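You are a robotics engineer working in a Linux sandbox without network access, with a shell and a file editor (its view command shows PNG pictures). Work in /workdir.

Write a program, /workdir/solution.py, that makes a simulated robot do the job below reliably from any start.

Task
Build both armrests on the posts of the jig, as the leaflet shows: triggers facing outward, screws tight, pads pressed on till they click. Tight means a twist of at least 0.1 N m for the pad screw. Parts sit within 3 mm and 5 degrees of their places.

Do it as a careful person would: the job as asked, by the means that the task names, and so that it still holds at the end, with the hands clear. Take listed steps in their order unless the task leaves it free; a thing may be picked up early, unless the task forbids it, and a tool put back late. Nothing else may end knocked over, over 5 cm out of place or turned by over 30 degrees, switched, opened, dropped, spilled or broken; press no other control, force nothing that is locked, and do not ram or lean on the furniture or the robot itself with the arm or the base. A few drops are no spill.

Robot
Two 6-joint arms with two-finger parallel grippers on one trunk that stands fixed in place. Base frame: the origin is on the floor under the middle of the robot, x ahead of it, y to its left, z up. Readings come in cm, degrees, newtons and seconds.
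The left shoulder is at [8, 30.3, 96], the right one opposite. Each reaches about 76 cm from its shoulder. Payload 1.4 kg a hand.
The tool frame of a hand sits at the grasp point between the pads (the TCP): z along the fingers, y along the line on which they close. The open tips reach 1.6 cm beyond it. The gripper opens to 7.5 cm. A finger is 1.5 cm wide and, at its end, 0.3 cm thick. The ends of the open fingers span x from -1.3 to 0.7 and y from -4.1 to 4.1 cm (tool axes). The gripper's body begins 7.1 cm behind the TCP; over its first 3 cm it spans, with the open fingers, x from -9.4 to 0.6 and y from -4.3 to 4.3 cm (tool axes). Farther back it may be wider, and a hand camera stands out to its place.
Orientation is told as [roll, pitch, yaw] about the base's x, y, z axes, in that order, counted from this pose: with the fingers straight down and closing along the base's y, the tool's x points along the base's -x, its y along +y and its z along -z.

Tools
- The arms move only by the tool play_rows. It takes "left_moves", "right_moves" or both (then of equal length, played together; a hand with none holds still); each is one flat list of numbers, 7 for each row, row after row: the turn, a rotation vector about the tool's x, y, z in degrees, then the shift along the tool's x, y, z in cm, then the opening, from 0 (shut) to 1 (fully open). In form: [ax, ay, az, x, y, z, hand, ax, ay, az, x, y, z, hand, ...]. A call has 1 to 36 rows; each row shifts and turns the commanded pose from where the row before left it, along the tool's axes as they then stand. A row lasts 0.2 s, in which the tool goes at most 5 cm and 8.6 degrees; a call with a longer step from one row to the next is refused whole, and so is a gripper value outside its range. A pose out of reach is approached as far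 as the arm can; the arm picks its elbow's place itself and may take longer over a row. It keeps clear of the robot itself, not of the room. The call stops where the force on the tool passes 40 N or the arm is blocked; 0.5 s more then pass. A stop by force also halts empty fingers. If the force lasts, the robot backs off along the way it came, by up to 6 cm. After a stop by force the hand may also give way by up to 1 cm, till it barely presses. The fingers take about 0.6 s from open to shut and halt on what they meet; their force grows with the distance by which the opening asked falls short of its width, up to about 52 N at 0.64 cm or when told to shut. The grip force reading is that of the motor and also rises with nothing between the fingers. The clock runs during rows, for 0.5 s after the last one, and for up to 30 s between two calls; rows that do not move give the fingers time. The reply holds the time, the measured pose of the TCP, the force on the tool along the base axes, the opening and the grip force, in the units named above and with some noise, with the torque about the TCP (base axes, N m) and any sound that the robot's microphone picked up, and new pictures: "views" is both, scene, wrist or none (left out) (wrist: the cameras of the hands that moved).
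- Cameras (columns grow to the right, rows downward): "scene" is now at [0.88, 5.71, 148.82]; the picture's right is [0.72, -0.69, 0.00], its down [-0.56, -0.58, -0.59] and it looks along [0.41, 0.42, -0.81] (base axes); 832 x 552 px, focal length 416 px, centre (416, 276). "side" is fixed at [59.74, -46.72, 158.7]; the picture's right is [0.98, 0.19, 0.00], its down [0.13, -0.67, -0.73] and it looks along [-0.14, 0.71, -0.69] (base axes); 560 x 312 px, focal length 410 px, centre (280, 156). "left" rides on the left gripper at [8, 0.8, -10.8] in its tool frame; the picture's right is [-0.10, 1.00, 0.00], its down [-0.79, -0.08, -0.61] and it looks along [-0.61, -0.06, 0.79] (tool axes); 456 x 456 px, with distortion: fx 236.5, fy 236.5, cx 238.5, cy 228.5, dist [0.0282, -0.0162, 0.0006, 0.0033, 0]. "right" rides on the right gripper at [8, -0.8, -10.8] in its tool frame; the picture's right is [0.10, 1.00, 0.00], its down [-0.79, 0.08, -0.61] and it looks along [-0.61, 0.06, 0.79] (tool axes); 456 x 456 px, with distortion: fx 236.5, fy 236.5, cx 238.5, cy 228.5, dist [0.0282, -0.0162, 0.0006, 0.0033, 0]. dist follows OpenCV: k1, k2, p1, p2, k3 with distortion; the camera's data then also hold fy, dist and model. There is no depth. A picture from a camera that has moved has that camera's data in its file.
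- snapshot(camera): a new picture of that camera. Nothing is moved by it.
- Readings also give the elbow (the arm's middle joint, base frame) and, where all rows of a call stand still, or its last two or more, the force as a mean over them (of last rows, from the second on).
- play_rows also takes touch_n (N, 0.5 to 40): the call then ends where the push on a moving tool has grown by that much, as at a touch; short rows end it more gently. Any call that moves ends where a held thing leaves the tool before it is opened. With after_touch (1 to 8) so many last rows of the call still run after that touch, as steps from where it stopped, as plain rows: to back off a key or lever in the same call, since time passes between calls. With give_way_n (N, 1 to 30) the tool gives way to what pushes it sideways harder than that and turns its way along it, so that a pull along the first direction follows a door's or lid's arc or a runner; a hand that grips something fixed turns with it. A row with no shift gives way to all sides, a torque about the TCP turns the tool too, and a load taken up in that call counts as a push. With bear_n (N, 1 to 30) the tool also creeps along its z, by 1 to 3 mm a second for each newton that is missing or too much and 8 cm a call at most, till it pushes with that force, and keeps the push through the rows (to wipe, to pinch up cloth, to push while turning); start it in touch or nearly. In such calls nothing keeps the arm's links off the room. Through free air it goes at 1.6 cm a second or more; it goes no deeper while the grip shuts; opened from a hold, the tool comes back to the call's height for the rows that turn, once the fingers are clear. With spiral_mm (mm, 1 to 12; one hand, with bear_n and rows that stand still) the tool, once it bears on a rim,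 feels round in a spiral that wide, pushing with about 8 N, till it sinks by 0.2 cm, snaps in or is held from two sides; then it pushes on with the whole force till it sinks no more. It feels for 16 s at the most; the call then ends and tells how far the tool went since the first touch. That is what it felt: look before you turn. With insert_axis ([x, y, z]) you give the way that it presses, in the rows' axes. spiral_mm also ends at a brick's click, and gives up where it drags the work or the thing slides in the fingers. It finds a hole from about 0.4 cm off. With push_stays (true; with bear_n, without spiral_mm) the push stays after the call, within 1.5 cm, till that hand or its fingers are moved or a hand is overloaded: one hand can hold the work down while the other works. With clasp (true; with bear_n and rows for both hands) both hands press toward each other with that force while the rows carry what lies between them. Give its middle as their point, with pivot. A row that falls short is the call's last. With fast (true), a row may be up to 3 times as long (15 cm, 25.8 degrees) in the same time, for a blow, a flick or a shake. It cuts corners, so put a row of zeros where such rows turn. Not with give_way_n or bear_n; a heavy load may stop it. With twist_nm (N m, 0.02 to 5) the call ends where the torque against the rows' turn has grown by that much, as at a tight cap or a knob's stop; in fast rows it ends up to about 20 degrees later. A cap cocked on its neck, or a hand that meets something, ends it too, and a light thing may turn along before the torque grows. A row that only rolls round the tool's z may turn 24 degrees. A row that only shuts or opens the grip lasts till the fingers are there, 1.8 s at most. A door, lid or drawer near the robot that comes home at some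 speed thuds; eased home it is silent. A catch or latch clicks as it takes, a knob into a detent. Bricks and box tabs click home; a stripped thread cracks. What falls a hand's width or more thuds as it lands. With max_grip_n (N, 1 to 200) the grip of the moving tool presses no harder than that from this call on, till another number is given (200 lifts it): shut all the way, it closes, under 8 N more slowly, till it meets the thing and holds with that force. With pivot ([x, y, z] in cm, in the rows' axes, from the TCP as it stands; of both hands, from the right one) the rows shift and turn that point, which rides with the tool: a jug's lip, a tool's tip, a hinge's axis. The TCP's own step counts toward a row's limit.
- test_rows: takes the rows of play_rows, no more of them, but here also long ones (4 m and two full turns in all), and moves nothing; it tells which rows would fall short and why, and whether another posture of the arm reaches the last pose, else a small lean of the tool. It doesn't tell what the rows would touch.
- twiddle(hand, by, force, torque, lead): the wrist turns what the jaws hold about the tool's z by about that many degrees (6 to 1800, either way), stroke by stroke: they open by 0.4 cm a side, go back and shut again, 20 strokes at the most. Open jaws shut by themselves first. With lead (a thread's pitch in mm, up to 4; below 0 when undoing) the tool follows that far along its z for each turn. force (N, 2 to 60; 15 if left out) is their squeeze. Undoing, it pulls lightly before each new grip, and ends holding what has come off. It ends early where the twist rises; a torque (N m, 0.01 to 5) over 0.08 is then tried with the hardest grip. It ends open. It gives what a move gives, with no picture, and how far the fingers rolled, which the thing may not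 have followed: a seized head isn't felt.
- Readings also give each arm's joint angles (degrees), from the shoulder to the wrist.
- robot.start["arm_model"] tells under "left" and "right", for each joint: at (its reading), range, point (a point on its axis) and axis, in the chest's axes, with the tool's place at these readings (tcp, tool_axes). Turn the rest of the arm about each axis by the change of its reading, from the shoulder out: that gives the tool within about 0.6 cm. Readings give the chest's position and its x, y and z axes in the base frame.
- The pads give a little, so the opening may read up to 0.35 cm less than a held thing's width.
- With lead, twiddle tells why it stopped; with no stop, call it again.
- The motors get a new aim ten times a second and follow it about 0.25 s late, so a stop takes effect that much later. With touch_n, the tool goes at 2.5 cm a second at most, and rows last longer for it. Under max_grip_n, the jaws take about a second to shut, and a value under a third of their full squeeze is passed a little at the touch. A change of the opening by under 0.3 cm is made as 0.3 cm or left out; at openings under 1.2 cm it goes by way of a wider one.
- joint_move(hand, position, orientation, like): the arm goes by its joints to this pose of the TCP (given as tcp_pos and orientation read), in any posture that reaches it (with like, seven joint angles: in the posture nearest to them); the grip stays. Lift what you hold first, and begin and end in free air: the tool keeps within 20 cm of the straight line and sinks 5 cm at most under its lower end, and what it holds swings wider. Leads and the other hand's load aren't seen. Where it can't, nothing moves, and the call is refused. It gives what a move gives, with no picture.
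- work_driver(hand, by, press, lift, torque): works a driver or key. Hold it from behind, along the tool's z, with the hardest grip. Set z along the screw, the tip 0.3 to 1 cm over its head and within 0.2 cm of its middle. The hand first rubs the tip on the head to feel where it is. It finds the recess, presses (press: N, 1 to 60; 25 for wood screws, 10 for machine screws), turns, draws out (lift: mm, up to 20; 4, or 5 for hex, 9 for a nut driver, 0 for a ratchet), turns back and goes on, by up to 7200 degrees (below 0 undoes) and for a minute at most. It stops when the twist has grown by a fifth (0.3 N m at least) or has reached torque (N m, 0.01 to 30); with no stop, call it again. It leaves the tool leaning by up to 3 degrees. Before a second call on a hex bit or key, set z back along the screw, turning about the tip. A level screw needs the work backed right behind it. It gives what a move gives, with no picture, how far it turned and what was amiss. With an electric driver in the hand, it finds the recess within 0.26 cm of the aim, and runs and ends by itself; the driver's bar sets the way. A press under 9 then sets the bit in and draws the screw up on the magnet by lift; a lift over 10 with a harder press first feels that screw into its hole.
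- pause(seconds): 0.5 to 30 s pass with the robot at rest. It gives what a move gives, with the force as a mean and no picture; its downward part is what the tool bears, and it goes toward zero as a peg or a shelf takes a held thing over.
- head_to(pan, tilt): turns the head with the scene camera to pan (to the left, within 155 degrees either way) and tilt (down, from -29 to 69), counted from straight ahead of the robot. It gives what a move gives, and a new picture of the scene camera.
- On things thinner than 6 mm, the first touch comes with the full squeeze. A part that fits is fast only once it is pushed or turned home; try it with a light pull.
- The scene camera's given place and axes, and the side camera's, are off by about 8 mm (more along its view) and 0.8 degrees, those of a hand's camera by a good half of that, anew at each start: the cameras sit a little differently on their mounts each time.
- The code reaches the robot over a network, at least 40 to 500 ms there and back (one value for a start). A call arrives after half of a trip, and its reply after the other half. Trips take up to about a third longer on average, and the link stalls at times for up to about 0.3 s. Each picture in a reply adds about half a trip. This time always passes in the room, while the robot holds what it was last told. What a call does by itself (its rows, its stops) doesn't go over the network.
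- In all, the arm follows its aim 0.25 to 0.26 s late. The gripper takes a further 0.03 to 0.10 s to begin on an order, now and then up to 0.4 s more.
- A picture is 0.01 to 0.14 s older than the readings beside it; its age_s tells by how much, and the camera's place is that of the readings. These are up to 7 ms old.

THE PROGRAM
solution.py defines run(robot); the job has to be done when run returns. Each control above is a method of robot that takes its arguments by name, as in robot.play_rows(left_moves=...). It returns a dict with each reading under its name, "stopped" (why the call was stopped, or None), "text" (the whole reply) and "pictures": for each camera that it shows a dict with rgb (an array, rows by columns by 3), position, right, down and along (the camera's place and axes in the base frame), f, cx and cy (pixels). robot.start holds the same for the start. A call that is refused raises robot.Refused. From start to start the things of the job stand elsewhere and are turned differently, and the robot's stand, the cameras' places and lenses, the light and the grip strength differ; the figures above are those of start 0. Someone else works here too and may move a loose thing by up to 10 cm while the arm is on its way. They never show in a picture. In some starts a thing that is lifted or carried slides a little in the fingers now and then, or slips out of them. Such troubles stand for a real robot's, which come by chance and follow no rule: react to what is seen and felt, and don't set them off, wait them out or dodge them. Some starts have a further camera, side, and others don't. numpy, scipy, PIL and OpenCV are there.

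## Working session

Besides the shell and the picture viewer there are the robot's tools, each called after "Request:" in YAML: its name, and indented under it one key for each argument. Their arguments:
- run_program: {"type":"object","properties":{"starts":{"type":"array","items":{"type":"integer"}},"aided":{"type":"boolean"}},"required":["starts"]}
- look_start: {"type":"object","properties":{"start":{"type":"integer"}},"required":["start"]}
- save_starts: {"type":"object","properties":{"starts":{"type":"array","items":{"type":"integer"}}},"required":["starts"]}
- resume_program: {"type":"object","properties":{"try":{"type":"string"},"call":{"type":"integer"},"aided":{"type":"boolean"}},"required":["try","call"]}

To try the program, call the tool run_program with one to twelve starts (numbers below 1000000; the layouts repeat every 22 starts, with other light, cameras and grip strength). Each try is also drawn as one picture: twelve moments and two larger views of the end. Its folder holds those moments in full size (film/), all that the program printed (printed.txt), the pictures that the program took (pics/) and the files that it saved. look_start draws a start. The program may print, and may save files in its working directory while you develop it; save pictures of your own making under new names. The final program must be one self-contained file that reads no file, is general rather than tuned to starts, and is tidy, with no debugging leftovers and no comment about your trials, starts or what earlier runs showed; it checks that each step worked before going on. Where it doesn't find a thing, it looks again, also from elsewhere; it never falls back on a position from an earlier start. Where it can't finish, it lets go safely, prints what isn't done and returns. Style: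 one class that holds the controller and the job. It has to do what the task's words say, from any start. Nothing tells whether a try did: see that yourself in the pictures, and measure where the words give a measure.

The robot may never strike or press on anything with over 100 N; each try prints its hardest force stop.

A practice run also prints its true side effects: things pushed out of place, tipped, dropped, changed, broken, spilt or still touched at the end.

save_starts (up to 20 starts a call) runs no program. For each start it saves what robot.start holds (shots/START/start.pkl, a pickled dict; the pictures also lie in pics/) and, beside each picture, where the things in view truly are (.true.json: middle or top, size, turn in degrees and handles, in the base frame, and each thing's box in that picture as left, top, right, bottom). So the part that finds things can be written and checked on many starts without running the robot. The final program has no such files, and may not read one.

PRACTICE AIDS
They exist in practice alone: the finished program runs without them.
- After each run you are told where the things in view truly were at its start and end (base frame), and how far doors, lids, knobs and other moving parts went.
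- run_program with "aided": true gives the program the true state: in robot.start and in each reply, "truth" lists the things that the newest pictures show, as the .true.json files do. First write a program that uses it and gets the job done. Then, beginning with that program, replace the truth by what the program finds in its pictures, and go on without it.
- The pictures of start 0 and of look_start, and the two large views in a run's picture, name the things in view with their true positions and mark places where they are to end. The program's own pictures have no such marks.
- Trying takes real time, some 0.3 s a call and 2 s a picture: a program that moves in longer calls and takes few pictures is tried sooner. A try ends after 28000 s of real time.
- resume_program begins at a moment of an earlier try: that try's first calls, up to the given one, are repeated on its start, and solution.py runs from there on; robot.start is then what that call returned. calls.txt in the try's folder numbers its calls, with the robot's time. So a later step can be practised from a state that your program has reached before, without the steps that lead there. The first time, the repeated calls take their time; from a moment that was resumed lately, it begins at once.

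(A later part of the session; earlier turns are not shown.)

Request:
run_program:
  starts: [1,2,3,4,5,6,8,9,10,11,13,16]
  aided: true

```text
start 1: the program ran to its end; ended at 2041 s after 799 calls; force stops 0; side effects: none; picture: runs/054_start1/film.png
truly, at the start (base frame, cm): arm column middle [64.3, 12.9, 78.2], turned -157.0 degrees; height trigger middle [50.9, 15.8, 74.8], turned 174.0 degrees; trigger spring middle [35.8, -6.5, 74.9], turned 57.0 degrees; pad plate middle [44.5, 26.0, 74.5], turned -63.0 degrees; arm column middle [32.7, -29.2, 78.2], turned 54.0 degrees; height trigger middle [35.0, 5.6, 74.8], turned 13.0 degrees; trigger spring middle [47.3, -16.8, 74.9], turned -21.0 degrees; pad plate middle [53.0, -24.6, 74.5], turned 108.0 degrees; pad screw middle [64.0, -23.2, 74.4], turned 13.0 degrees; pad screw middle [37.7, -15.6, 74.4], turned -73.0 degrees; arm pad middle [58.5, 40.8, 75.4], turned 92.0 degrees; pad screw middle [43.5, 13.0, 74.4], turned 89.0 degrees; pad screw middle [49.9, 11.4, 74.4], turned 55.0 degrees; arm pad middle [45.2, -41.6, 75.4], turned 79.0 degrees; electric cross screwdriver middle [70.0, -18.8, 89.9], turned -90.0 degrees; cross screwdriver middle [70.0, -27.3, 84.1], turned -90.0 degrees
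truly, at the end (base frame, cm): arm column middle [55.6, -10.0, 81.7], turned -90.0 degrees; height trigger middle [55.6, 5.3, 85.1], turned 89.0 degrees; pad plate middle [55.5, 3.9, 86.4], turned -91.0 degrees; arm column middle [55.6, 3.9, 81.7], turned 90.0 degrees; height trigger middle [55.6, -11.4, 85.1], turned -90.0 degrees; pad plate middle [55.6, -10.1, 86.4], turned 89.0 degrees; arm pad middle [55.5, 3.9, 87.3], turned 89.0 degrees; arm pad middle [55.6, -10.0, 87.3], turned 89.0 degrees
truly, parts that move: way bar (green end pushed in: it drives in; red: o slides from -5 (shut) to 5 (open) mm: 5 at the start, 5 to 5 on the way, 5 at the end; electric cross screwdriver shaft turns from 0 (shut) to 360 (open) degrees: 0 at the start, -9733.6 to 0.1 on the way, -9733.6 at the end

start 2: the program ran to its end; ended at 819 s after 272 calls; force stops 0; side effects: none; picture: runs/054_start2/film.png
truly, at the start (base frame, cm): arm column middle [44.4, 17.4, 78.2], turned 140.0 degrees; height trigger middle [37.6, -0.9, 74.8], turned -13.0 degrees; trigger spring middle [65.1, 9.5, 74.9], turned -171.0 degrees; pad plate middle [58.0, 16.3, 74.5], turned -92.0 degrees; arm column middle [57.2, -18.1, 78.2], turned -64.0 degrees; height trigger middle [45.4, -21.4, 74.8], turned -50.0 degrees; trigger spring middle [31.7, -7.5, 74.9], turned -93.0 degrees; pad plate middle [38.2, -22.4, 74.5], turned 1.0 degrees; pad screw middle [47.4, -2.2, 74.4], turned 169.0 degrees; pad screw middle [40.1, 7.8, 74.4], turned 124.0 degrees; arm pad middle [49.1, 39.5, 75.4], turned -34.0 degrees; pad screw middle [36.7, -12.5, 74.4], turned 52.0 degrees; pad screw middle [57.4, -25.0, 74.4], turned -178.0 degrees; arm pad middle [49.4, -39.5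, 75.4], turned -98.0 degrees; edge strip middle [54.1, -49.0, 74.4], turned -90.0 degrees; back slat middle [55.6, -54.0, 75.4], turned 0.0 degrees
truly, at the end (base frame, cm): arm column middle [55.6, 4.0, 81.7], turned 90.0 degrees; height trigger middle [55.6, 5.3, 85.1], turned 90.0 degrees; trigger spring middle [55.0, 4.3, 86.8], turned -177.0 degrees; pad plate middle [58.0, 16.3, 74.5], turned -92.0 degrees; arm column middle [55.6, -10.0, 81.7], turned -90.0 degrees; height trigger middle [55.6, -11.3, 85.1], turned -90.0 degrees; trigger spring middle [31.7, -7.5, 74.9], turned -93.0 degrees; pad plate middle [38.2, -22.4, 74.5], turned 1.0 degrees; pad screw middle [47.4, -2.2, 74.4], turned 169.0 degrees; pad screw middle [40.1, 7.8, 74.4], turned 124.0 degrees; arm pad middle [49.1, 39.5, 75.4], turned -34.0 degrees; pad screw middle [36.7, -12.5, 74.4], turned 52.0 degrees; pad screw middle [57.4, -25.0, 74.4], turned -178.0 degrees; arm pad middle [49.4, -39.5, 75.4], turned -98.0 degrees; way bar (green end pushed in: it drives in; red: o middle [69.5, -18.7, 84.8], slid to 0.5 (shut -0.5, open 0.5); electric cross screwdriver shaft middle [70.1, -18.7, 79.5], turned to 0.0 degrees (shut 0.0, open 360.0)
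truly, parts that move: way bar (green end pushed in: it drives in; red: o slides from -5 (shut) to 5 (open) mm: 5 at the start, 5 to 5 on the way, 5 at the end; electric cross screwdriver shaft turns from 0 (shut) to 360 (open) degrees: 0 at the start, 0 to 0 on the way, 0 at the end
Setback while trying to mount a trigger: the trigger is no longer where it was
Setback while trying to mount a spring: the left arm was stopped: out of reach
Setback while trying to mount a spring: the spring is not in the fingers as it should be

start 3: the program ran to its end; ended at 1322 s after 413 calls; force stops 0; side effects: ar plate1 is still touched; picture: runs/054_start3/film.png
truly, at the start (base frame, cm): arm column middle [31.4, 30.0, 78.2], turned 99.0 degrees; height trigger middle [39.4, 49.8, 74.8], turned -102.0 degrees; trigger spring middle [41.3, 59.1, 74.9], turned 144.0 degrees; pad plate middle [60.1, 50.8, 74.5], turned -80.0 degrees; arm column middle [33.5, 17.2, 78.2], turned 141.0 degrees; height trigger middle [65.3, 23.6, 74.8], turned 51.0 degrees; trigger spring middle [29.6, 9.9, 74.9], turned -179.0 degrees; pad plate middle [43.0, 0.1, 74.5], turned -105.0 degrees; pad screw middle [34.9, 37.9, 74.4], turned -18.0 degrees; pad screw middle [45.7, 17.0, 74.4], turned 114.0 degrees; arm pad middle [55.6, 61.6, 75.4], turned -110.0 degrees; pad screw middle [37.9, 44.1, 74.4], turned 150.0 degrees; pad screw middle [58.6, 10.6, 74.4], turned 130.0 degrees; arm pad middle [43.6, -9.9, 75.4], turned -101.0 degrees; back slat middle [55.6, -29.0, 75.4], turned 0.0 degrees; back slat middle [55.6, -34.0, 75.4], turned 0.0 degrees
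truly, at the end (base frame, cm): arm column middle [55.6, 20.0, 81.7], turned -90.0 degrees; height trigger middle [55.6, 18.6, 85.1], turned -90.0 degrees; pad plate middle [55.7, 20.0, 86.4], turned -90.0 degrees; arm column middle [55.6, 34.0, 81.7], turned 91.0 degrees; height trigger middle [55.6, 35.3, 85.1], turned 91.0 degrees; pad plate middle [55.5, 34.4, 87.0], turned -90.0 degrees; pad screw middle [34.9, 37.9, 74.4], turned -18.0 degrees; pad screw middle [45.7, 17.0, 74.4], turned 114.0 degrees; arm pad middle [55.6, 61.6, 75.4], turned -110.0 degrees; pad screw middle [37.9, 44.1, 74.4], turned 150.0 degrees; pad screw middle [58.6, 10.6, 74.4], turned 130.0 degrees; arm pad middle [43.6, -9.9, 75.4], turned -101.0 degrees
truly, parts that move: electric cross screwdriver shaft turns from 0 (shut) to 360 (open) degrees: 0 at the start, 0 to 0 on the way, 0 at the end; way bar (green end pushed in: it drives in; red: o slides from -5 (shut) to 5 (open) mm: 5 at the start, 5 to 5 on the way, 5 at the end
Setback while trying to mount a column: the trigger is not in the fingers as it should be
Setback while trying to mount a trigger: the trigger is no longer where it was
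Setback while trying to mount a screw: the screw is not in the fingers as it should be

start 4: the program ran to its end; ended at 239 s after 47 calls; force stops 0; side effects: none; picture: runs/054_start4/film.png
truly, at the start (base frame, cm): arm column middle [58.1, 27.5, 78.2], turned 154.0 degrees; height trigger middle [36.6, 5.4, 74.8], turned 42.0 degrees; trigger spring middle [48.6, 27.9, 74.9], turned 7.0 degrees; pad plate middle [35.7, 20.1, 74.5], turned -159.0 degrees; arm column middle [62.6, -35.1, 78.2], turned 179.0 degrees; height trigger middle [46.5, 14.4, 74.8], turned 38.0 degrees; trigger spring middle [37.1, -11.1, 74.9], turned 28.0 degrees; pad plate middle [57.0, -25.0, 74.5], turned -92.0 degrees; pad screw middle [47.9, -20.2, 74.4], turned -49.0 degrees; arm pad middle [42.5, 46.0, 75.4], turned 128.0 degrees; pad screw middle [43.5, 20.3, 74.4], turned 167.0 degrees; pad screw middle [46.7, -9.3, 74.4], turned 114.0 degrees; arm pad middle [47.2, -35.7, 75.4], turned -102.0 degrees; electric cross screwdriver middle [75.0, -13.8, 89.9], turned -90.0 degrees
truly, at the end (base frame, cm): arm column middle [58.1, 27.5, 78.2], turned 154.0 degrees; height trigger middle [36.6, 5.4, 74.8], turned 42.0 degrees; trigger spring middle [48.6, 27.9, 74.9], turned 7.0 degrees; pad plate middle [35.7, 20.1, 74.5], turned -159.0 degrees; arm column middle [62.6, -35.1, 78.2], turned 179.0 degrees; height trigger middle [46.5, 14.4, 74.8], turned 38.0 degrees; trigger spring middle [37.1, -11.1, 74.9], turned 28.0 degrees; pad plate middle [57.0, -25.0, 74.5], turned -92.0 degrees; pad screw middle [47.9, -20.2, 74.4], turned -49.0 degrees; arm pad middle [42.5, 46.0, 75.4], turned 128.0 degrees; pad screw middle [43.5, 20.3, 74.4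], turned 167.0 degrees; pad screw middle [46.7, -9.3, 74.4], turned 114.0 degrees; arm pad middle [47.2, -35.7, 75.4], turned -102.0 degrees; short gas lift middle [41.6, 76.5, 84.1], turned -90.0 degrees; cross screwdriver middle [60.5, 75.2, 84.1], turned -90.0 degrees; electric cross screwdriver middle [60.5, 83.7, 89.9], turned -90.0 degrees
truly, parts that move: way bar (green end pushed in: it drives in; red: o slides from -5 (shut) to 5 (open) mm: 5 at the start, 5 to 5 on the way, 5 at the end; electric cross screwdriver shaft turns from 0 (shut) to 360 (open) degrees: 0 at the start, 0 to 0 on the way, 0 at the end

start 5: the program ran to its end; ended at 1633 s after 565 calls; force stops 0; side effects: none; picture: runs/054_start5/film.png
truly, at the start (base frame, cm): arm column middle [62.7, 13.8, 78.2], turned -138.0 degrees; height trigger middle [36.3, -14.2, 74.8], turned 18.0 degrees; trigger spring middle [51.9, 10.8, 74.9], turned -79.0 degrees; pad plate middle [57.0, 24.2, 74.5], turned -91.0 degrees; arm column middle [65.3, -2.9, 78.2], turned 135.0 degrees; height trigger middle [33.1, 9.4, 74.8], turned 13.0 degrees; trigger spring middle [35.9, -2.9, 74.9], turned 17.0 degrees; pad plate middle [42.1, -26.4, 74.5], turned -65.0 degrees; pad screw middle [44.3, 17.0, 74.4], turned -82.0 degrees; pad screw middle [56.4, -26.9, 74.4], turned -128.0 degrees; arm pad middle [44.7, 39.8, 75.4], turned -38.0 degrees; pad screw middle [49.8, -18.3, 74.4], turned 1.0 degrees; pad screw middle [46.5, -6.1, 74.4], turned -131.0 degrees; arm pad middle [63.1, -43.1, 75.4], turned -90.0 degrees; edge strip middle [54.1, -49.0, 74.4], turned -90.0 degrees; back slat middle [55.6, -54.0, 75.4], turned 0.0 degrees
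truly, at the end (base frame, cm): arm column middle [55.6, -10.0, 81.7], turned -90.0 degrees; height trigger middle [55.6, 5.3, 85.1], turned 90.0 degrees; pad plate middle [55.5, 4.1, 86.4], turned -88.0 degrees; arm column middle [55.6, 4.0, 81.7], turned 91.0 degrees; height trigger middle [55.6, -11.4, 85.1], turned -89.0 degrees; pad plate middle [55.6, -10.0, 86.4], turned -89.0 degrees; arm pad middle [44.7, 39.8, 75.4], turned -38.0 degrees; pad screw middle [27.7, 8.8, 74.4], turned 8.0 degrees; arm pad middle [63.1, -43.1, 75.4], turned -90.0 degrees
truly, parts that move: way bar (green end pushed in: it drives in; red: o slides from -5 (shut) to 5 (open) mm: 5 at the start, 5 to 5 on the way, 5 at the end; electric cross screwdriver shaft turns from 0 (shut) to 360 (open) degrees: 0 at the start, 0 to 0 on the way, 0 at the end
Setback while trying to mount a trigger: the trigger is no longer where it was
Setback while trying to mount a screw: the left arm was stopped: out of reach
Setback while trying to mount a screw: the left arm was stopped: out of reach

start 6: the program ran to its end; ended at 1694 s after 647 calls; force stops 0; side effects: none; picture: runs/054_start6/film.png
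truly, at the start (base frame, cm): arm column middle [35.5, 24.4, 78.2], turned 167.0 degrees; height trigger middle [39.1, 35.4, 74.8], turned 81.0 degrees; trigger spring middle [46.3, 16.9, 74.9], turned -45.0 degrees; pad plate middle [50.2, 33.0, 74.5], turned -87.0 degrees; arm column middle [58.3, -11.7, 78.2], turned 118.0 degrees; height trigger middle [35.2, 2.7, 74.8], turned 127.0 degrees; trigger spring middle [46.6, 12.4, 74.9], turned -155.0 degrees; pad plate middle [57.7, -20.0, 74.5], turned -88.0 degrees; pad screw middle [53.0, 30.0, 74.4], turned -96.0 degrees; pad screw middle [65.2, 6.2, 74.4], turned -87.0 degrees; arm pad middle [55.3, 49.2, 75.4], turned -12.0 degrees; pad screw middle [32.2, -3.9, 74.4], turned 156.0 degrees; pad screw middle [43.3, 23.3, 74.4], turned -52.0 degrees; arm pad middle [55.6, -32.0, 75.4], turned -93.0 degrees; edge strip middle [54.1, -39.0, 74.4], turned -90.0 degrees; back slat middle [55.6, -44.0, 75.4], turned 0.0 degrees
truly, at the end (base frame, cm): arm column middle [55.6, 14.0, 81.7], turned 90.0 degrees; height trigger middle [55.5, -1.4, 85.1], turned -91.0 degrees; trigger spring middle [48.4, 2.9, 74.6], turned 12.0 degrees; pad plate middle [57.3, 6.4, 81.0], turned -3.0 degrees; arm column middle [55.6, 0.0, 81.7], turned -91.0 degrees; height trigger middle [55.6, 15.4, 85.1], turned 90.0 degrees; trigger spring middle [55.5, -0.1, 85.8], turned 174.0 degrees; pad plate middle [49.3, -12.7, 74.5], turned 62.0 degrees; arm pad middle [55.3, 49.2, 75.4], turned -12.0 degrees; arm pad middle [55.6, -32.0, 75.4], turned -93.0 degrees; way bar (green end pushed in: it drives in; red: o middle [69.5, -8.8, 84.8], slid to 0.5 (shut -0.5, open 0.5); electric cross screwdriver middle [70.0, -8.8, 89.9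], turned -90.0 degrees; cross screwdriver middle [70.0, -17.3, 84.1], turned -90.0 degrees; leaflet middle [78.8, 31.9, 87.3], turned -83.0 degrees
truly, parts that move: way bar (green end pushed in: it drives in; red: o slides from -5 (shut) to 5 (open) mm: 5 at the start, 5 to 5 on the way, 5 at the end; electric cross screwdriver shaft turns from 0 (shut) to 360 (open) degrees: 0 at the start, 0 to 0 on the way, 0 at the end
Setback while trying to mount a screw: the screw is not in the fingers as it should be
Setback while trying to mount a screw: the screw is not in the fingers as it should be
Setback while trying to mount a screw: the screw is no longer where it was

start 8: the program ran to its end; ended at 2381 s after 918 calls; force stops 0; side effects: none; picture: runs/054_start8/film.png
truly, at the start (base frame, cm): arm column middle [61.5, 14.3, 78.2], turned -82.0 degrees; height trigger middle [39.0, 17.0, 74.8], turned -23.0 degrees; trigger spring middle [47.3, -1.0, 74.9], turned 13.0 degrees; pad plate middle [57.9, 21.9, 74.5], turned -87.0 degrees; arm column middle [42.2, -23.2, 78.2], turned -10.0 degrees; height trigger middle [28.2, -13.4, 74.8], turned 84.0 degrees; trigger spring middle [30.5, -20.9, 74.9], turned -39.0 degrees; pad plate middle [55.9, -25.6, 74.5], turned -97.0 degrees; pad screw middle [46.1, 16.1, 74.4], turned 157.0 degrees; pad screw middle [53.8, 15.6, 74.4], turned 154.0 degrees; arm pad middle [38.0, 29.9, 75.4], turned -58.0 degrees; pad screw middle [35.7, 9.9, 74.4], turned 95.0 degrees; pad screw middle [31.1, -3.3, 74.4], turned 87.0 degrees; arm pad middle [48.5, -41.8, 75.4], turned -92.0 degrees
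truly, at the end (base frame, cm): arm column middle [55.6, 4.0, 81.7], turned 90.0 degrees; height trigger middle [55.6, -11.3, 85.1], turned -91.0 degrees; trigger spring middle [63.0, -8.7, 74.6], turned 43.0 degrees; pad plate middle [55.6, 4.1, 86.4], turned -88.0 degrees; arm column middle [55.6, -10.0, 81.7], turned -90.0 degrees; height trigger middle [55.6, 5.4, 85.1], turned 90.0 degrees; trigger spring middle [55.6, 4.1, 85.8], turned 12.0 degrees; pad plate middle [63.4, -1.9, 75.7], turned -145.0 degrees; pad screw middle [52.0, -10.0, 85.7], turned -155.0 degrees; arm pad middle [55.6, 4.1, 87.3], turned -88.0 degrees; pad screw middle [59.2, -10.0, 85.7], turned -168.0 degrees; arm pad middle [53.8, -4.8, 78.1], turned 110.0 degrees; electric cross screwdriver middle [69.9, -18.7, 89.9], turned -89.0 degrees; way bar (green end pushed in: it drives in; red: o middle [69.5, -18.7, 84.8], slid to 0.5 (shut -0.5, open 0.5); electric cross screwdriver shaft middle [70.1, -18.7, 79.5], turned to -9277.4 degrees (shut 0.0, open 360.0); cross screwdriver middle [70.0, -27.2, 84.1], turned -90.0 degrees
truly, parts that move: way bar (green end pushed in: it drives in; red: o slides from -5 (shut) to 5 (open) mm: 5 at the start, 5 to 5 on the way, 5 at the end; electric cross screwdriver shaft turns from 0 (shut) to 360 (open) degrees: 0 at the start, -9277.6 to 0.5 on the way, -9277.4 at the end
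Setback while trying to mount a screw: the left arm was stopped: out of reach
Setback while trying to press a pad home: the pad did not click
Setback while trying to press a pad home: the pad did not click

start 9: the program ran to its end; ended at 2198 s after 802 calls; force stops 0; side effects: ar screw0 is still touched; picture: runs/054_start9/film.png
truly, at the start (base frame, cm): arm column middle [70.9, -0.5, 78.2], turned -41.0 degrees; height trigger middle [36.9, 3.6, 74.8], turned 39.0 degrees; trigger spring middle [58.3, 12.1, 74.9], turned -57.0 degrees; pad plate middle [48.7, 19.0, 74.5], turned -79.0 degrees; arm column middle [41.2, -24.3, 78.2], turned -21.0 degrees; height trigger middle [41.5, -6.8, 74.8], turned 42.0 degrees; pad plate middle [56.6, -32.9, 74.5], turned -108.0 degrees; pad screw middle [47.1, 5.2, 74.4], turned 96.0 degrees; arm pad middle [47.8, 36.8, 75.4], turned 132.0 degrees; pad screw middle [49.8, 7.3, 74.4], turned 117.0 degrees; arm pad middle [46.7, -42.5, 75.4], turned 91.0 degrees; short gas lift middle [41.6, 66.5, 84.1], turned -90.0 degrees; plate screw middle [38.5, 76.5, 75.8], turned -90.0 degrees; cross screwdriver middle [60.5, 65.2, 84.1], turned -90.0 degrees; plate screw middle [41.9, 76.5, 75.8], turned -90.0 degrees; plate screw middle [45.3, 76.5, 75.8], turned -90.0 degrees
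truly, at the end (base frame, cm): arm column middle [60.6, -1.0, 81.7], turned 90.0 degrees; height trigger middle [60.6, -16.4, 85.1], turned -89.0 degrees; trigger spring middle [60.6, -1.0, 85.8], turned -77.0 degrees; pad plate middle [60.7, -1.0, 86.4], turned 90.0 degrees; arm column middle [60.6, -15.0, 81.7], turned -89.0 degrees; height trigger middle [60.6, 0.4, 85.1], turned 90.0 degrees; trigger spring middle [60.6, -15.1, 85.8], turned -51.0 degrees; pad plate middle [53.8, -15.9, 80.9], turned -86.0 degrees; pad screw middle [57.5, -15.0, 87.4], turned -169.0 degrees; pad screw middle [64.2, -1.0, 86.3], turned -175.0 degrees; arm pad middle [47.8, 36.8, 75.4], turned 132.0 degrees; pad screw middle [28.8, -28.1, 74.4], turned 80.0 degrees; arm pad middle [46.7, -42.5, 75.4], turned 91.0 degrees; way bar (green end pushed in: it drives in; red: o middle [74.5, -23.8, 84.8], slid to 0.5 (shut -0.5, open 0.5); electric cross screwdriver middle [75.0, -23.8, 89.9], turned -90.0 degrees; electric cross screwdriver shaft middle [75.1, -23.8, 79.5], turned to 0.0 degrees (shut 0.0, open 360.0)
truly, parts that move: way bar (green end pushed in: it drives in; red: o slides from -5 (shut) to 5 (open) mm: 5 at the start, 5 to 5 on the way, 5 at the end; electric cross screwdriver shaft turns from 0 (shut) to 360 (open) degrees: 0 at the start, 0 to 0 on the way, 0 at the end
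Setback while trying to mount a column: the column is not in the fingers as it should be
Setback while trying to mount a spring: the spring is no longer where it was
Setback while trying to mount a screw: the screw does not go in

start 10: the program ran to its end; ended at 1401 s after 521 calls; force stops 0; side effects: none; picture: runs/054_start10/film.png
truly, at the start (base frame, cm): arm column middle [43.3, 15.0, 78.2], turned -94.0 degrees; height trigger middle [24.2, 10.8, 74.8], turned 37.0 degrees; trigger spring middle [35.0, -10.2, 74.9], turned 34.0 degrees; pad plate middle [62.8, 21.9, 74.5], turned 91.0 degrees; arm column middle [66.1, -0.9, 78.2], turned 141.0 degrees; height trigger middle [35.3, -31.5, 74.8], turned -153.0 degrees; trigger spring middle [52.1, -28.6, 74.9], turned -121.0 degrees; pad plate middle [52.8, -19.8, 74.5], turned -96.0 degrees; pad screw middle [68.7, 8.6, 74.4], turned 41.0 degrees; pad screw middle [53.8, 17.3, 74.4], turned 104.0 degrees; arm pad middle [57.2, 38.6, 75.4], turned 39.0 degrees; pad screw middle [44.2, 24.4, 74.4], turned 46.0 degrees; pad screw middle [48.5, -13.7, 74.4], turned -100.0 degrees; arm pad middle [48.2, -39.3, 75.4], turned -83.0 degrees; short gas lift middle [36.6, 71.5, 84.1], turned -90.0 degrees; edge strip middle [54.1, -49.0, 74.4], turned -90.0 degrees
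truly, at the end (base frame, cm): arm column middle [55.6, -10.0, 81.7], turned -90.0 degrees; height trigger middle [55.6, -11.4, 85.1], turned -90.0 degrees; trigger spring middle [55.6, -10.0, 85.8], turned 37.0 degrees; pad plate middle [55.5, 3.9, 86.4], turned 90.0 degrees; arm column middle [55.6, 4.0, 81.7], turned 90.0 degrees; height trigger middle [55.6, 5.4, 85.1], turned 90.0 degrees; trigger spring middle [55.6, 4.1, 85.8], turned -103.0 degrees; pad plate middle [55.6, -10.0, 86.4], turned -90.0 degrees; pad screw middle [68.7, 8.6, 74.4], turned 41.0 degrees; pad screw middle [27.5, -14.6, 74.4], turned 70.0 degrees; arm pad middle [63.9, 36.6, 75.4], turned 42.0 degrees; pad screw middle [44.2, 24.4, 74.4], turned 46.0 degrees; pad screw middle [28.3, -7.9, 74.4], turned -121.0 degrees; arm pad middle [48.2, -39.3, 75.4], turned -83.0 degrees; leaflet middle [83.9, 14.3, 87.3], turned -95.0 degrees; way bar (green end pushed in: it drives in; red: o middle [69.5, -18.7, 84.8], slid to 0.5 (shut -0.5, open 0.5)
truly, parts that move: way bar (green end pushed in: it drives in; red: o slides from -5 (shut) to 5 (open) mm: 5 at the start, 5 to 5 on the way, 5 at the end; electric cross screwdriver shaft turns from 0 (shut) to 360 (open) degrees: 0 at the start, 0 to 0 on the way, 0 at the end
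Setback while trying to mount a column: the right arm was stopped: out of reach
Setback while trying to mount a plate: no grasp brings the plate to its place
Setback while trying to mount a screw: no grasp brings the screw to its place

start 11: the program ran to its end; ended at 1749 s after 705 calls; force stops 0; side effects: none; picture: runs/054_start11/film.png
truly, at the start (base frame, cm): arm column middle [30.5, 14.5, 78.2], turned -87.0 degrees; height trigger middle [35.4, -8.6, 74.8], turned 32.0 degrees; trigger spring middle [44.3, 18.2, 74.9], turned -117.0 degrees; pad plate middle [55.4, 16.4, 74.5], turned -62.0 degrees; arm column middle [57.6, -20.6, 78.2], turned 26.0 degrees; height trigger middle [40.6, -22.8, 74.8], turned 124.0 degrees; trigger spring middle [46.1, -10.8, 74.9], turned 54.0 degrees; pad plate middle [49.5, -33.1, 74.5], turned -90.0 degrees; pad screw middle [58.6, 17.6, 74.6], turned 81.0 degrees; pad screw middle [36.6, -4.3, 74.4], turned -126.0 degrees; arm pad middle [47.0, 39.1, 75.4], turned 86.0 degrees; pad screw middle [39.1, 10.0, 74.4], turned 18.0 degrees; pad screw middle [47.4, -0.5, 74.4], turned 137.0 degrees; arm pad middle [46.8, -42.3, 75.4], turned 90.0 degrees; electric cross screwdriver middle [70.0, -18.8, 89.9], turned -90.0 degrees; cross screwdriver middle [70.0, -27.3, 84.1], turned -90.0 degrees
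truly, at the end (base frame, cm): arm column middle [55.6, -10.0, 81.7], turned -90.0 degrees; height trigger middle [55.6, -11.4, 85.1], turned -91.0 degrees; trigger spring middle [55.7, 4.1, 85.9], turned -141.0 degrees; pad plate middle [55.7, 4.2, 86.4], turned -97.0 degrees; arm column middle [55.6, 4.0, 81.7], turned 90.0 degrees; height trigger middle [55.7, 5.4, 85.1], turned 90.0 degrees; trigger spring middle [55.5, -10.0, 85.8], turned 90.0 degrees; pad plate middle [55.5, -10.0, 86.4], turned -89.0 degrees; pad screw middle [27.4, 24.7, 74.4], turned -37.0 degrees; arm pad middle [47.0, 39.1, 75.4], turned 86.0 degrees; arm pad middle [46.8, -42.3, 75.4], turned 90.0 degrees
truly, parts that move: way bar (green end pushed in: it drives in; red: o slides from -5 (shut) to 5 (open) mm: 5 at the start, 5 to 5 on the way, 5 at the end; electric cross screwdriver shaft turns from 0 (shut) to 360 (open) degrees: 0 at the start, 0 to 0 on the way, 0 at the end
Setback while trying to mount a screw: the screw does not go in
Setback while trying to mount a screw: no grasp brings the screw to its place
Setback while trying to mount a screw: no grasp brings the screw to its place

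start 13: the program ran to its end; ended at 1631 s after 536 calls; force stops 0; side effects: none; picture: runs/054_start13/film.png
truly, at the start (base frame, cm): arm column middle [32.8, 16.0, 78.2], turned -30.0 degrees; height trigger middle [45.2, 38.1, 74.8], turned -15.0 degrees; trigger spring middle [53.3, 23.8, 74.9], turned -158.0 degrees; pad plate middle [42.1, 26.2, 74.5], turned -80.0 degrees; arm column middle [54.3, -9.3, 78.2], turned 112.0 degrees; height trigger middle [40.7, -6.6, 74.8], turned -25.0 degrees; trigger spring middle [45.8, -11.3, 74.9], turned -42.0 degrees; pad plate middle [53.6, -18.7, 74.5], turned -85.0 degrees; pad screw middle [34.0, -5.8, 74.4], turned 55.0 degrees; arm pad middle [54.3, 48.9, 75.4], turned 174.0 degrees; pad screw middle [36.7, 25.9, 74.7], turned -101.0 degrees; pad screw middle [47.4, 6.3, 74.4], turned 83.0 degrees; arm pad middle [48.7, -28.5, 75.4], turned -96.0 degrees; edge strip middle [54.1, -39.0, 74.4], turned -90.0 degrees; back slat middle [55.6, -44.0, 75.4], turned 0.0 degrees; back slat middle [55.6, -49.0, 75.4], turned 0.0 degrees
truly, at the end (base frame, cm): arm column middle [55.6, 13.9, 81.7], turned 90.0 degrees; height trigger middle [55.6, -1.4, 85.1], turned -89.0 degrees; pad plate middle [55.4, -0.1, 86.4], turned -88.0 degrees; arm column middle [55.6, 0.0, 81.7], turned -89.0 degrees; height trigger middle [55.7, 15.3, 85.1], turned 90.0 degrees; trigger spring middle [55.5, -0.1, 85.8], turned -46.0 degrees; pad plate middle [55.8, 13.9, 86.4], turned 90.0 degrees; pad screw middle [27.5, 10.6, 74.4], turned 8.0 degrees; arm pad middle [54.3, 48.9, 75.4], turned 174.0 degrees; pad screw middle [27.7, 2.8, 74.4], turned 109.0 degrees; arm pad middle [48.7, -28.5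, 75.4], turned -96.0 degrees; electric cross screwdriver middle [70.0, -8.8, 89.9], turned -90.0 degrees
truly, parts that move: way bar (green end pushed in: it drives in; red: o slides from -5 (shut) to 5 (open) mm: 5 at the start, 5 to 5 on the way, 5 at the end; electric cross screwdriver shaft turns from 0 (shut) to 360 (open) degrees: 0 at the start, 0 to 0 on the way, 0 at the end
Setback while trying to mount a screw: the left arm was stopped: out of reach
Setback while trying to mount a screw: the left arm was stopped: out of reach
Setback while trying to mount a screw: the left arm was stopped: out of reach

start 16: the program ran to its end; ended at 1640 s after 627 calls; force stops 0; side effects: ar drivers power is still touched; ar drivers power does not stay where it was left; picture: runs/054_start16/film.png
truly, at the start (base frame, cm): arm column middle [54.6, 29.1, 78.2], turned -65.0 degrees; height trigger middle [37.9, -3.2, 74.8], turned -99.0 degrees; trigger spring middle [33.1, 7.7, 74.9], turned 142.0 degrees; pad plate middle [38.0, 29.5, 74.5], turned 90.0 degrees; arm column middle [66.0, -0.7, 78.2], turned -72.0 degrees; height trigger middle [28.5, -21.0, 74.8], turned -66.0 degrees; trigger spring middle [46.3, -16.2, 74.9], turned 79.0 degrees; pad plate middle [55.8, -21.5, 74.5], turned -85.0 degrees; pad screw middle [32.4, -10.8, 74.4], turned 143.0 degrees; pad screw middle [58.2, -9.5, 74.4], turned 109.0 degrees; arm pad middle [59.0, 38.5, 75.4], turned -83.0 degrees; pad screw middle [43.0, -9.4, 74.4], turned 149.0 degrees; pad screw middle [42.7, 18.9, 74.4], turned 155.0 degrees; arm pad middle [60.8, -30.0, 75.4], turned 87.0 degrees; edge strip middle [54.1, -39.0, 74.4], turned -90.0 degrees; back slat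 middle [55.6, -44.0, 75.4], turned 0.0 degrees
truly, at the end (base frame, cm): arm column middle [55.6, 0.0, 81.7], turned -90.0 degrees; height trigger middle [55.6, -1.4, 85.1], turned -90.0 degrees; trigger spring middle [55.7, 0.0, 85.8], turned 148.0 degrees; pad plate middle [55.7, 13.9, 86.4], turned 90.0 degrees; arm column middle [55.6, 14.0, 81.7], turned 90.0 degrees; height trigger middle [55.6, 15.4, 85.1], turned 91.0 degrees; trigger spring middle [55.6, 14.0, 85.8], turned 89.0 degrees; pad plate middle [55.7, 0.0, 86.4], turned -90.0 degrees; pad screw middle [52.0, 14.0, 86.3], turned 142.0 degrees; pad screw middle [59.2, 14.0, 86.3], turned -175.0 degrees; arm pad middle [59.0, 38.5, 75.4], turned -83.0 degrees; pad screw middle [52.0, 0.0, 86.3], turned -157.0 degrees; pad screw middle [59.2, 0.0, 86.3], turned -166.0 degrees; arm pad middle [60.8, -30.0, 75.4], turned 87.0 degrees; way bar (green end pushed in: it drives in; red: o middle [58.1, 13.8, 97.6], slid to 0.5 (shut -0.5, open 0.5); electric cross screwdriver middle [58.7, 14.2, 102.6], turned -50.0 degrees
truly, parts that move: way bar (green end pushed in: it drives in; red: o slides from -5 (shut) to 5 (open) mm: 5 at the start, 5 to 5 on the way, 5 at the end; electric cross screwdriver shaft turns from 0 (shut) to 360 (open) degrees: 0 at the start, 0 to 0 on the way, 0 at the end
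Setback while trying to mount a trigger: the right arm was stopped: out of reach
Setback while trying to mount a trigger: the right arm was stopped: out of reach
Setback while trying to tighten the screws: the right arm was stopped: stopped in row 15 (right hand): the arm was blocked; the commanded pose is now the measured one
```

```bash
cd /workdir; python3 sm.py 054
```

```text
054_1: inv34 coL1/32 co> coR1/30 trR1/23 tr> trL1/25 spR2/38 spL1/32 plL1/49 plR1/33 scL1/27 sc> scR1/25(@424 0.67 0.23 0.72) sc>~ scR1/33 scL1/38 T1 T2 stop@638(2 (right hand): the arm was blocked; the commanded pose) T1 T1 paL1/29(@741 0.95 0.34 0.14) snap@756 paR1/26(@787 0.93 0.36 0.12) snap@796 DONE @799 t=2041 real=2108 cpu=166
054_2: inv34 coL1/25 coR1/29 
   !!96 the trigger is no longer where it was
   trR6/81 trL1/24 
   !!210 the left arm was stopped: out of reach
   spL1/40(@254 0.74 0.13 -0.21) 
   !!272 the spring is not in the fingers as it should be
   HALTED @272 t=819 real=635 cpu=72
054_3: inv50 G tr>~ 
   !!58 the trigger is not in the fingers as it should be
   coL1/28 co> coL1/28 
   !!145 the trigger is no longer where it was
   trL1/35 trL1/25 spL1/30 spL1/33 plL1/64(@346 0.91 0.15 -0.01) plL1/46 sc> stop@405(4 (left hand): the arm was blocked (forearm on somethin) stop@411(4 (left hand): the arm was blocked (forearm on somethin) 
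   !!413 the screw is not in the fingers as it should be
   HALTED @413 t=1322 real=1064 cpu=107
054_4: 
   FAILED@47 e 1459, in examine / self.park(self.other(arm)) / File "/tmp/SRC.py", line 1242, in park / self.travel(arm, PARKED) / File "/tmp/SRC.py", line 1102, in travel / raise Trouble('no free way for the %s arm' % arm.name) / devb.Trouble: no free way for the left arm @47 t=238 real=196 cpu=35
054_5: inv33 G sc> co> coR1/36 coR1/28 trR1/28 
   !!185 the trigger is no longer where it was
   trL1/33 spL1/25 spL1/22 plL1/55(@331 0.88 0.13 -0.02) plR1/73 scR3/67 scL1/24 sc> scR1/37 
   !!561 the left arm was stopped: out of reach
   
   !!565 the left arm was stopped: out of reach
   HALTED @565 t=1632 real=1379 cpu=150
054_6: inv35 coL1/26 co> coL1/27 trL2/36 tr> trR2/44 spL1/31(@248 0.92 0.13 0.10) spL1/33 plL1/94(@380 0.88 0.20 -0.06) plR3/93 scL1/42 
   !!536 the screw is not in the fingers as it should be
   N@538 sc>~ N@540 thud@541 
   !!556 the screw is not in the fingers as it should be
   N@561 sc> scR1/26 scL1/24 sc>~ N@645 
   !!647 the screw is no longer where it was
   HALTED @647 t=1694 real=1495 cpu=209
054_8: inv36 coR1/29 co> coR2/37 tr> trR2/30 trL2/40 spL1/38 spR1/24 plL1/56(@341 0.87 0.15 -0.03) plR1/87 scL3/54 
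   !!493 the left arm was stopped: out of reach
   sc> scL1/32 scL3/71 scR1/34 T1 T1 T1 T1 paL1/26(@831 0.98 0.21 0.10) snap@840 paR1/26(@871 0.28 0.44 0.04) stop@892(6 (right hand): the arm was blocked (hand on something ) 
   !!894 the pad did not click
   stop@916(6 (right hand): the arm was blocked (hand on something ) 
   !!918 the pad did not click
   HALTED @918 t=2381 real=2225 cpu=202
054_9: inv38 coR1/26 co>~ N@84 stop@92(5 (left hand): the held thing left the tool; the comman) 
   !!92 the column is not in the fingers as it should be
   coL1/28 trR3/49 trL1/28 spL1/33 
   !!245 the spring is no longer where it was
   spR1/22 pl> tip@281 pl> tip@302 pl> tip@325 plR1/78(@417 0.95 0.21 0.04) plR1/61(@480 0.95 0.14 0.08) sc> scL1/31 sc>~ sc>~ scR1/33 
   !!802 the screw does not go in
   HALTED @802 t=2198 real=2006 cpu=216
054_10: inv50 G sc>~ 
   !!67 the right arm was stopped: out of reach
   coR1/31 co>~ coL1/29 trR1/35 tr> trL2/32 spR1/25 spR1/40 plL1/86(@415 0.77 0.15 -0.04) pl> tip@428 
   !!444 no grasp brings the plate to its place
   plR1/55 sc> 
   !!521 no grasp brings the screw to its place
   HALTED @521 t=1401 real=1217 cpu=166
054_11: inv35 coR2/37 coR1/34 trR3/45 trR1/27 spL1/21 spR1/30 pl> tip@258 plR1/72 plL1/40 scR1/23(@409 0.63 0.33 0.76) scL1/25 sc>~ N@440 
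   !!647 the screw does not go in
   scL2/43 
   !!702 no grasp brings the screw to its place
   
   !!705 no grasp brings the screw to its place
   HALTED @705 t=1749 real=1639 cpu=212
054_13: inv36 coL1/28 co> coL1/27 trL1/36 trL2/34 spL1/27 spR1/20 pl> tip@254 pl> tip@276 plL1/71(@362 0.94 0.22 0.03) plL1/42 scL2/42 sc> N@453 N@456 sc> sc> 
   !!502 the left arm was stopped: out of reach
   
   !!507 the left arm was stopped: out of reach
   scR1/24(@534 0.75 0.30 0.70) 
   !!536 the left arm was stopped: out of reach
   HALTED @536 t=1630 real=1387 cpu=180
054_16: inv42 coL1/31 co> N@84 coL1/31 tr> 
   !!133 the right arm was stopped: out of reach
   trR2/33 tr> 
   !!186 the right arm was stopped: out of reach
   tr> trL1/29 spL1/39 spL1/34 plL2/42 plR1/34 scL2/39 sc> scR1/31 sc> scL1/38 scL2/49 stop@627(15 (right hand): the arm was blocked; the commanded pos) 
   !!627 the right arm was stopped: stopped in row 15 (right hand): the arm was blocked; the comman
   HALTED @627 t=1640 real=1379 cpu=159
```

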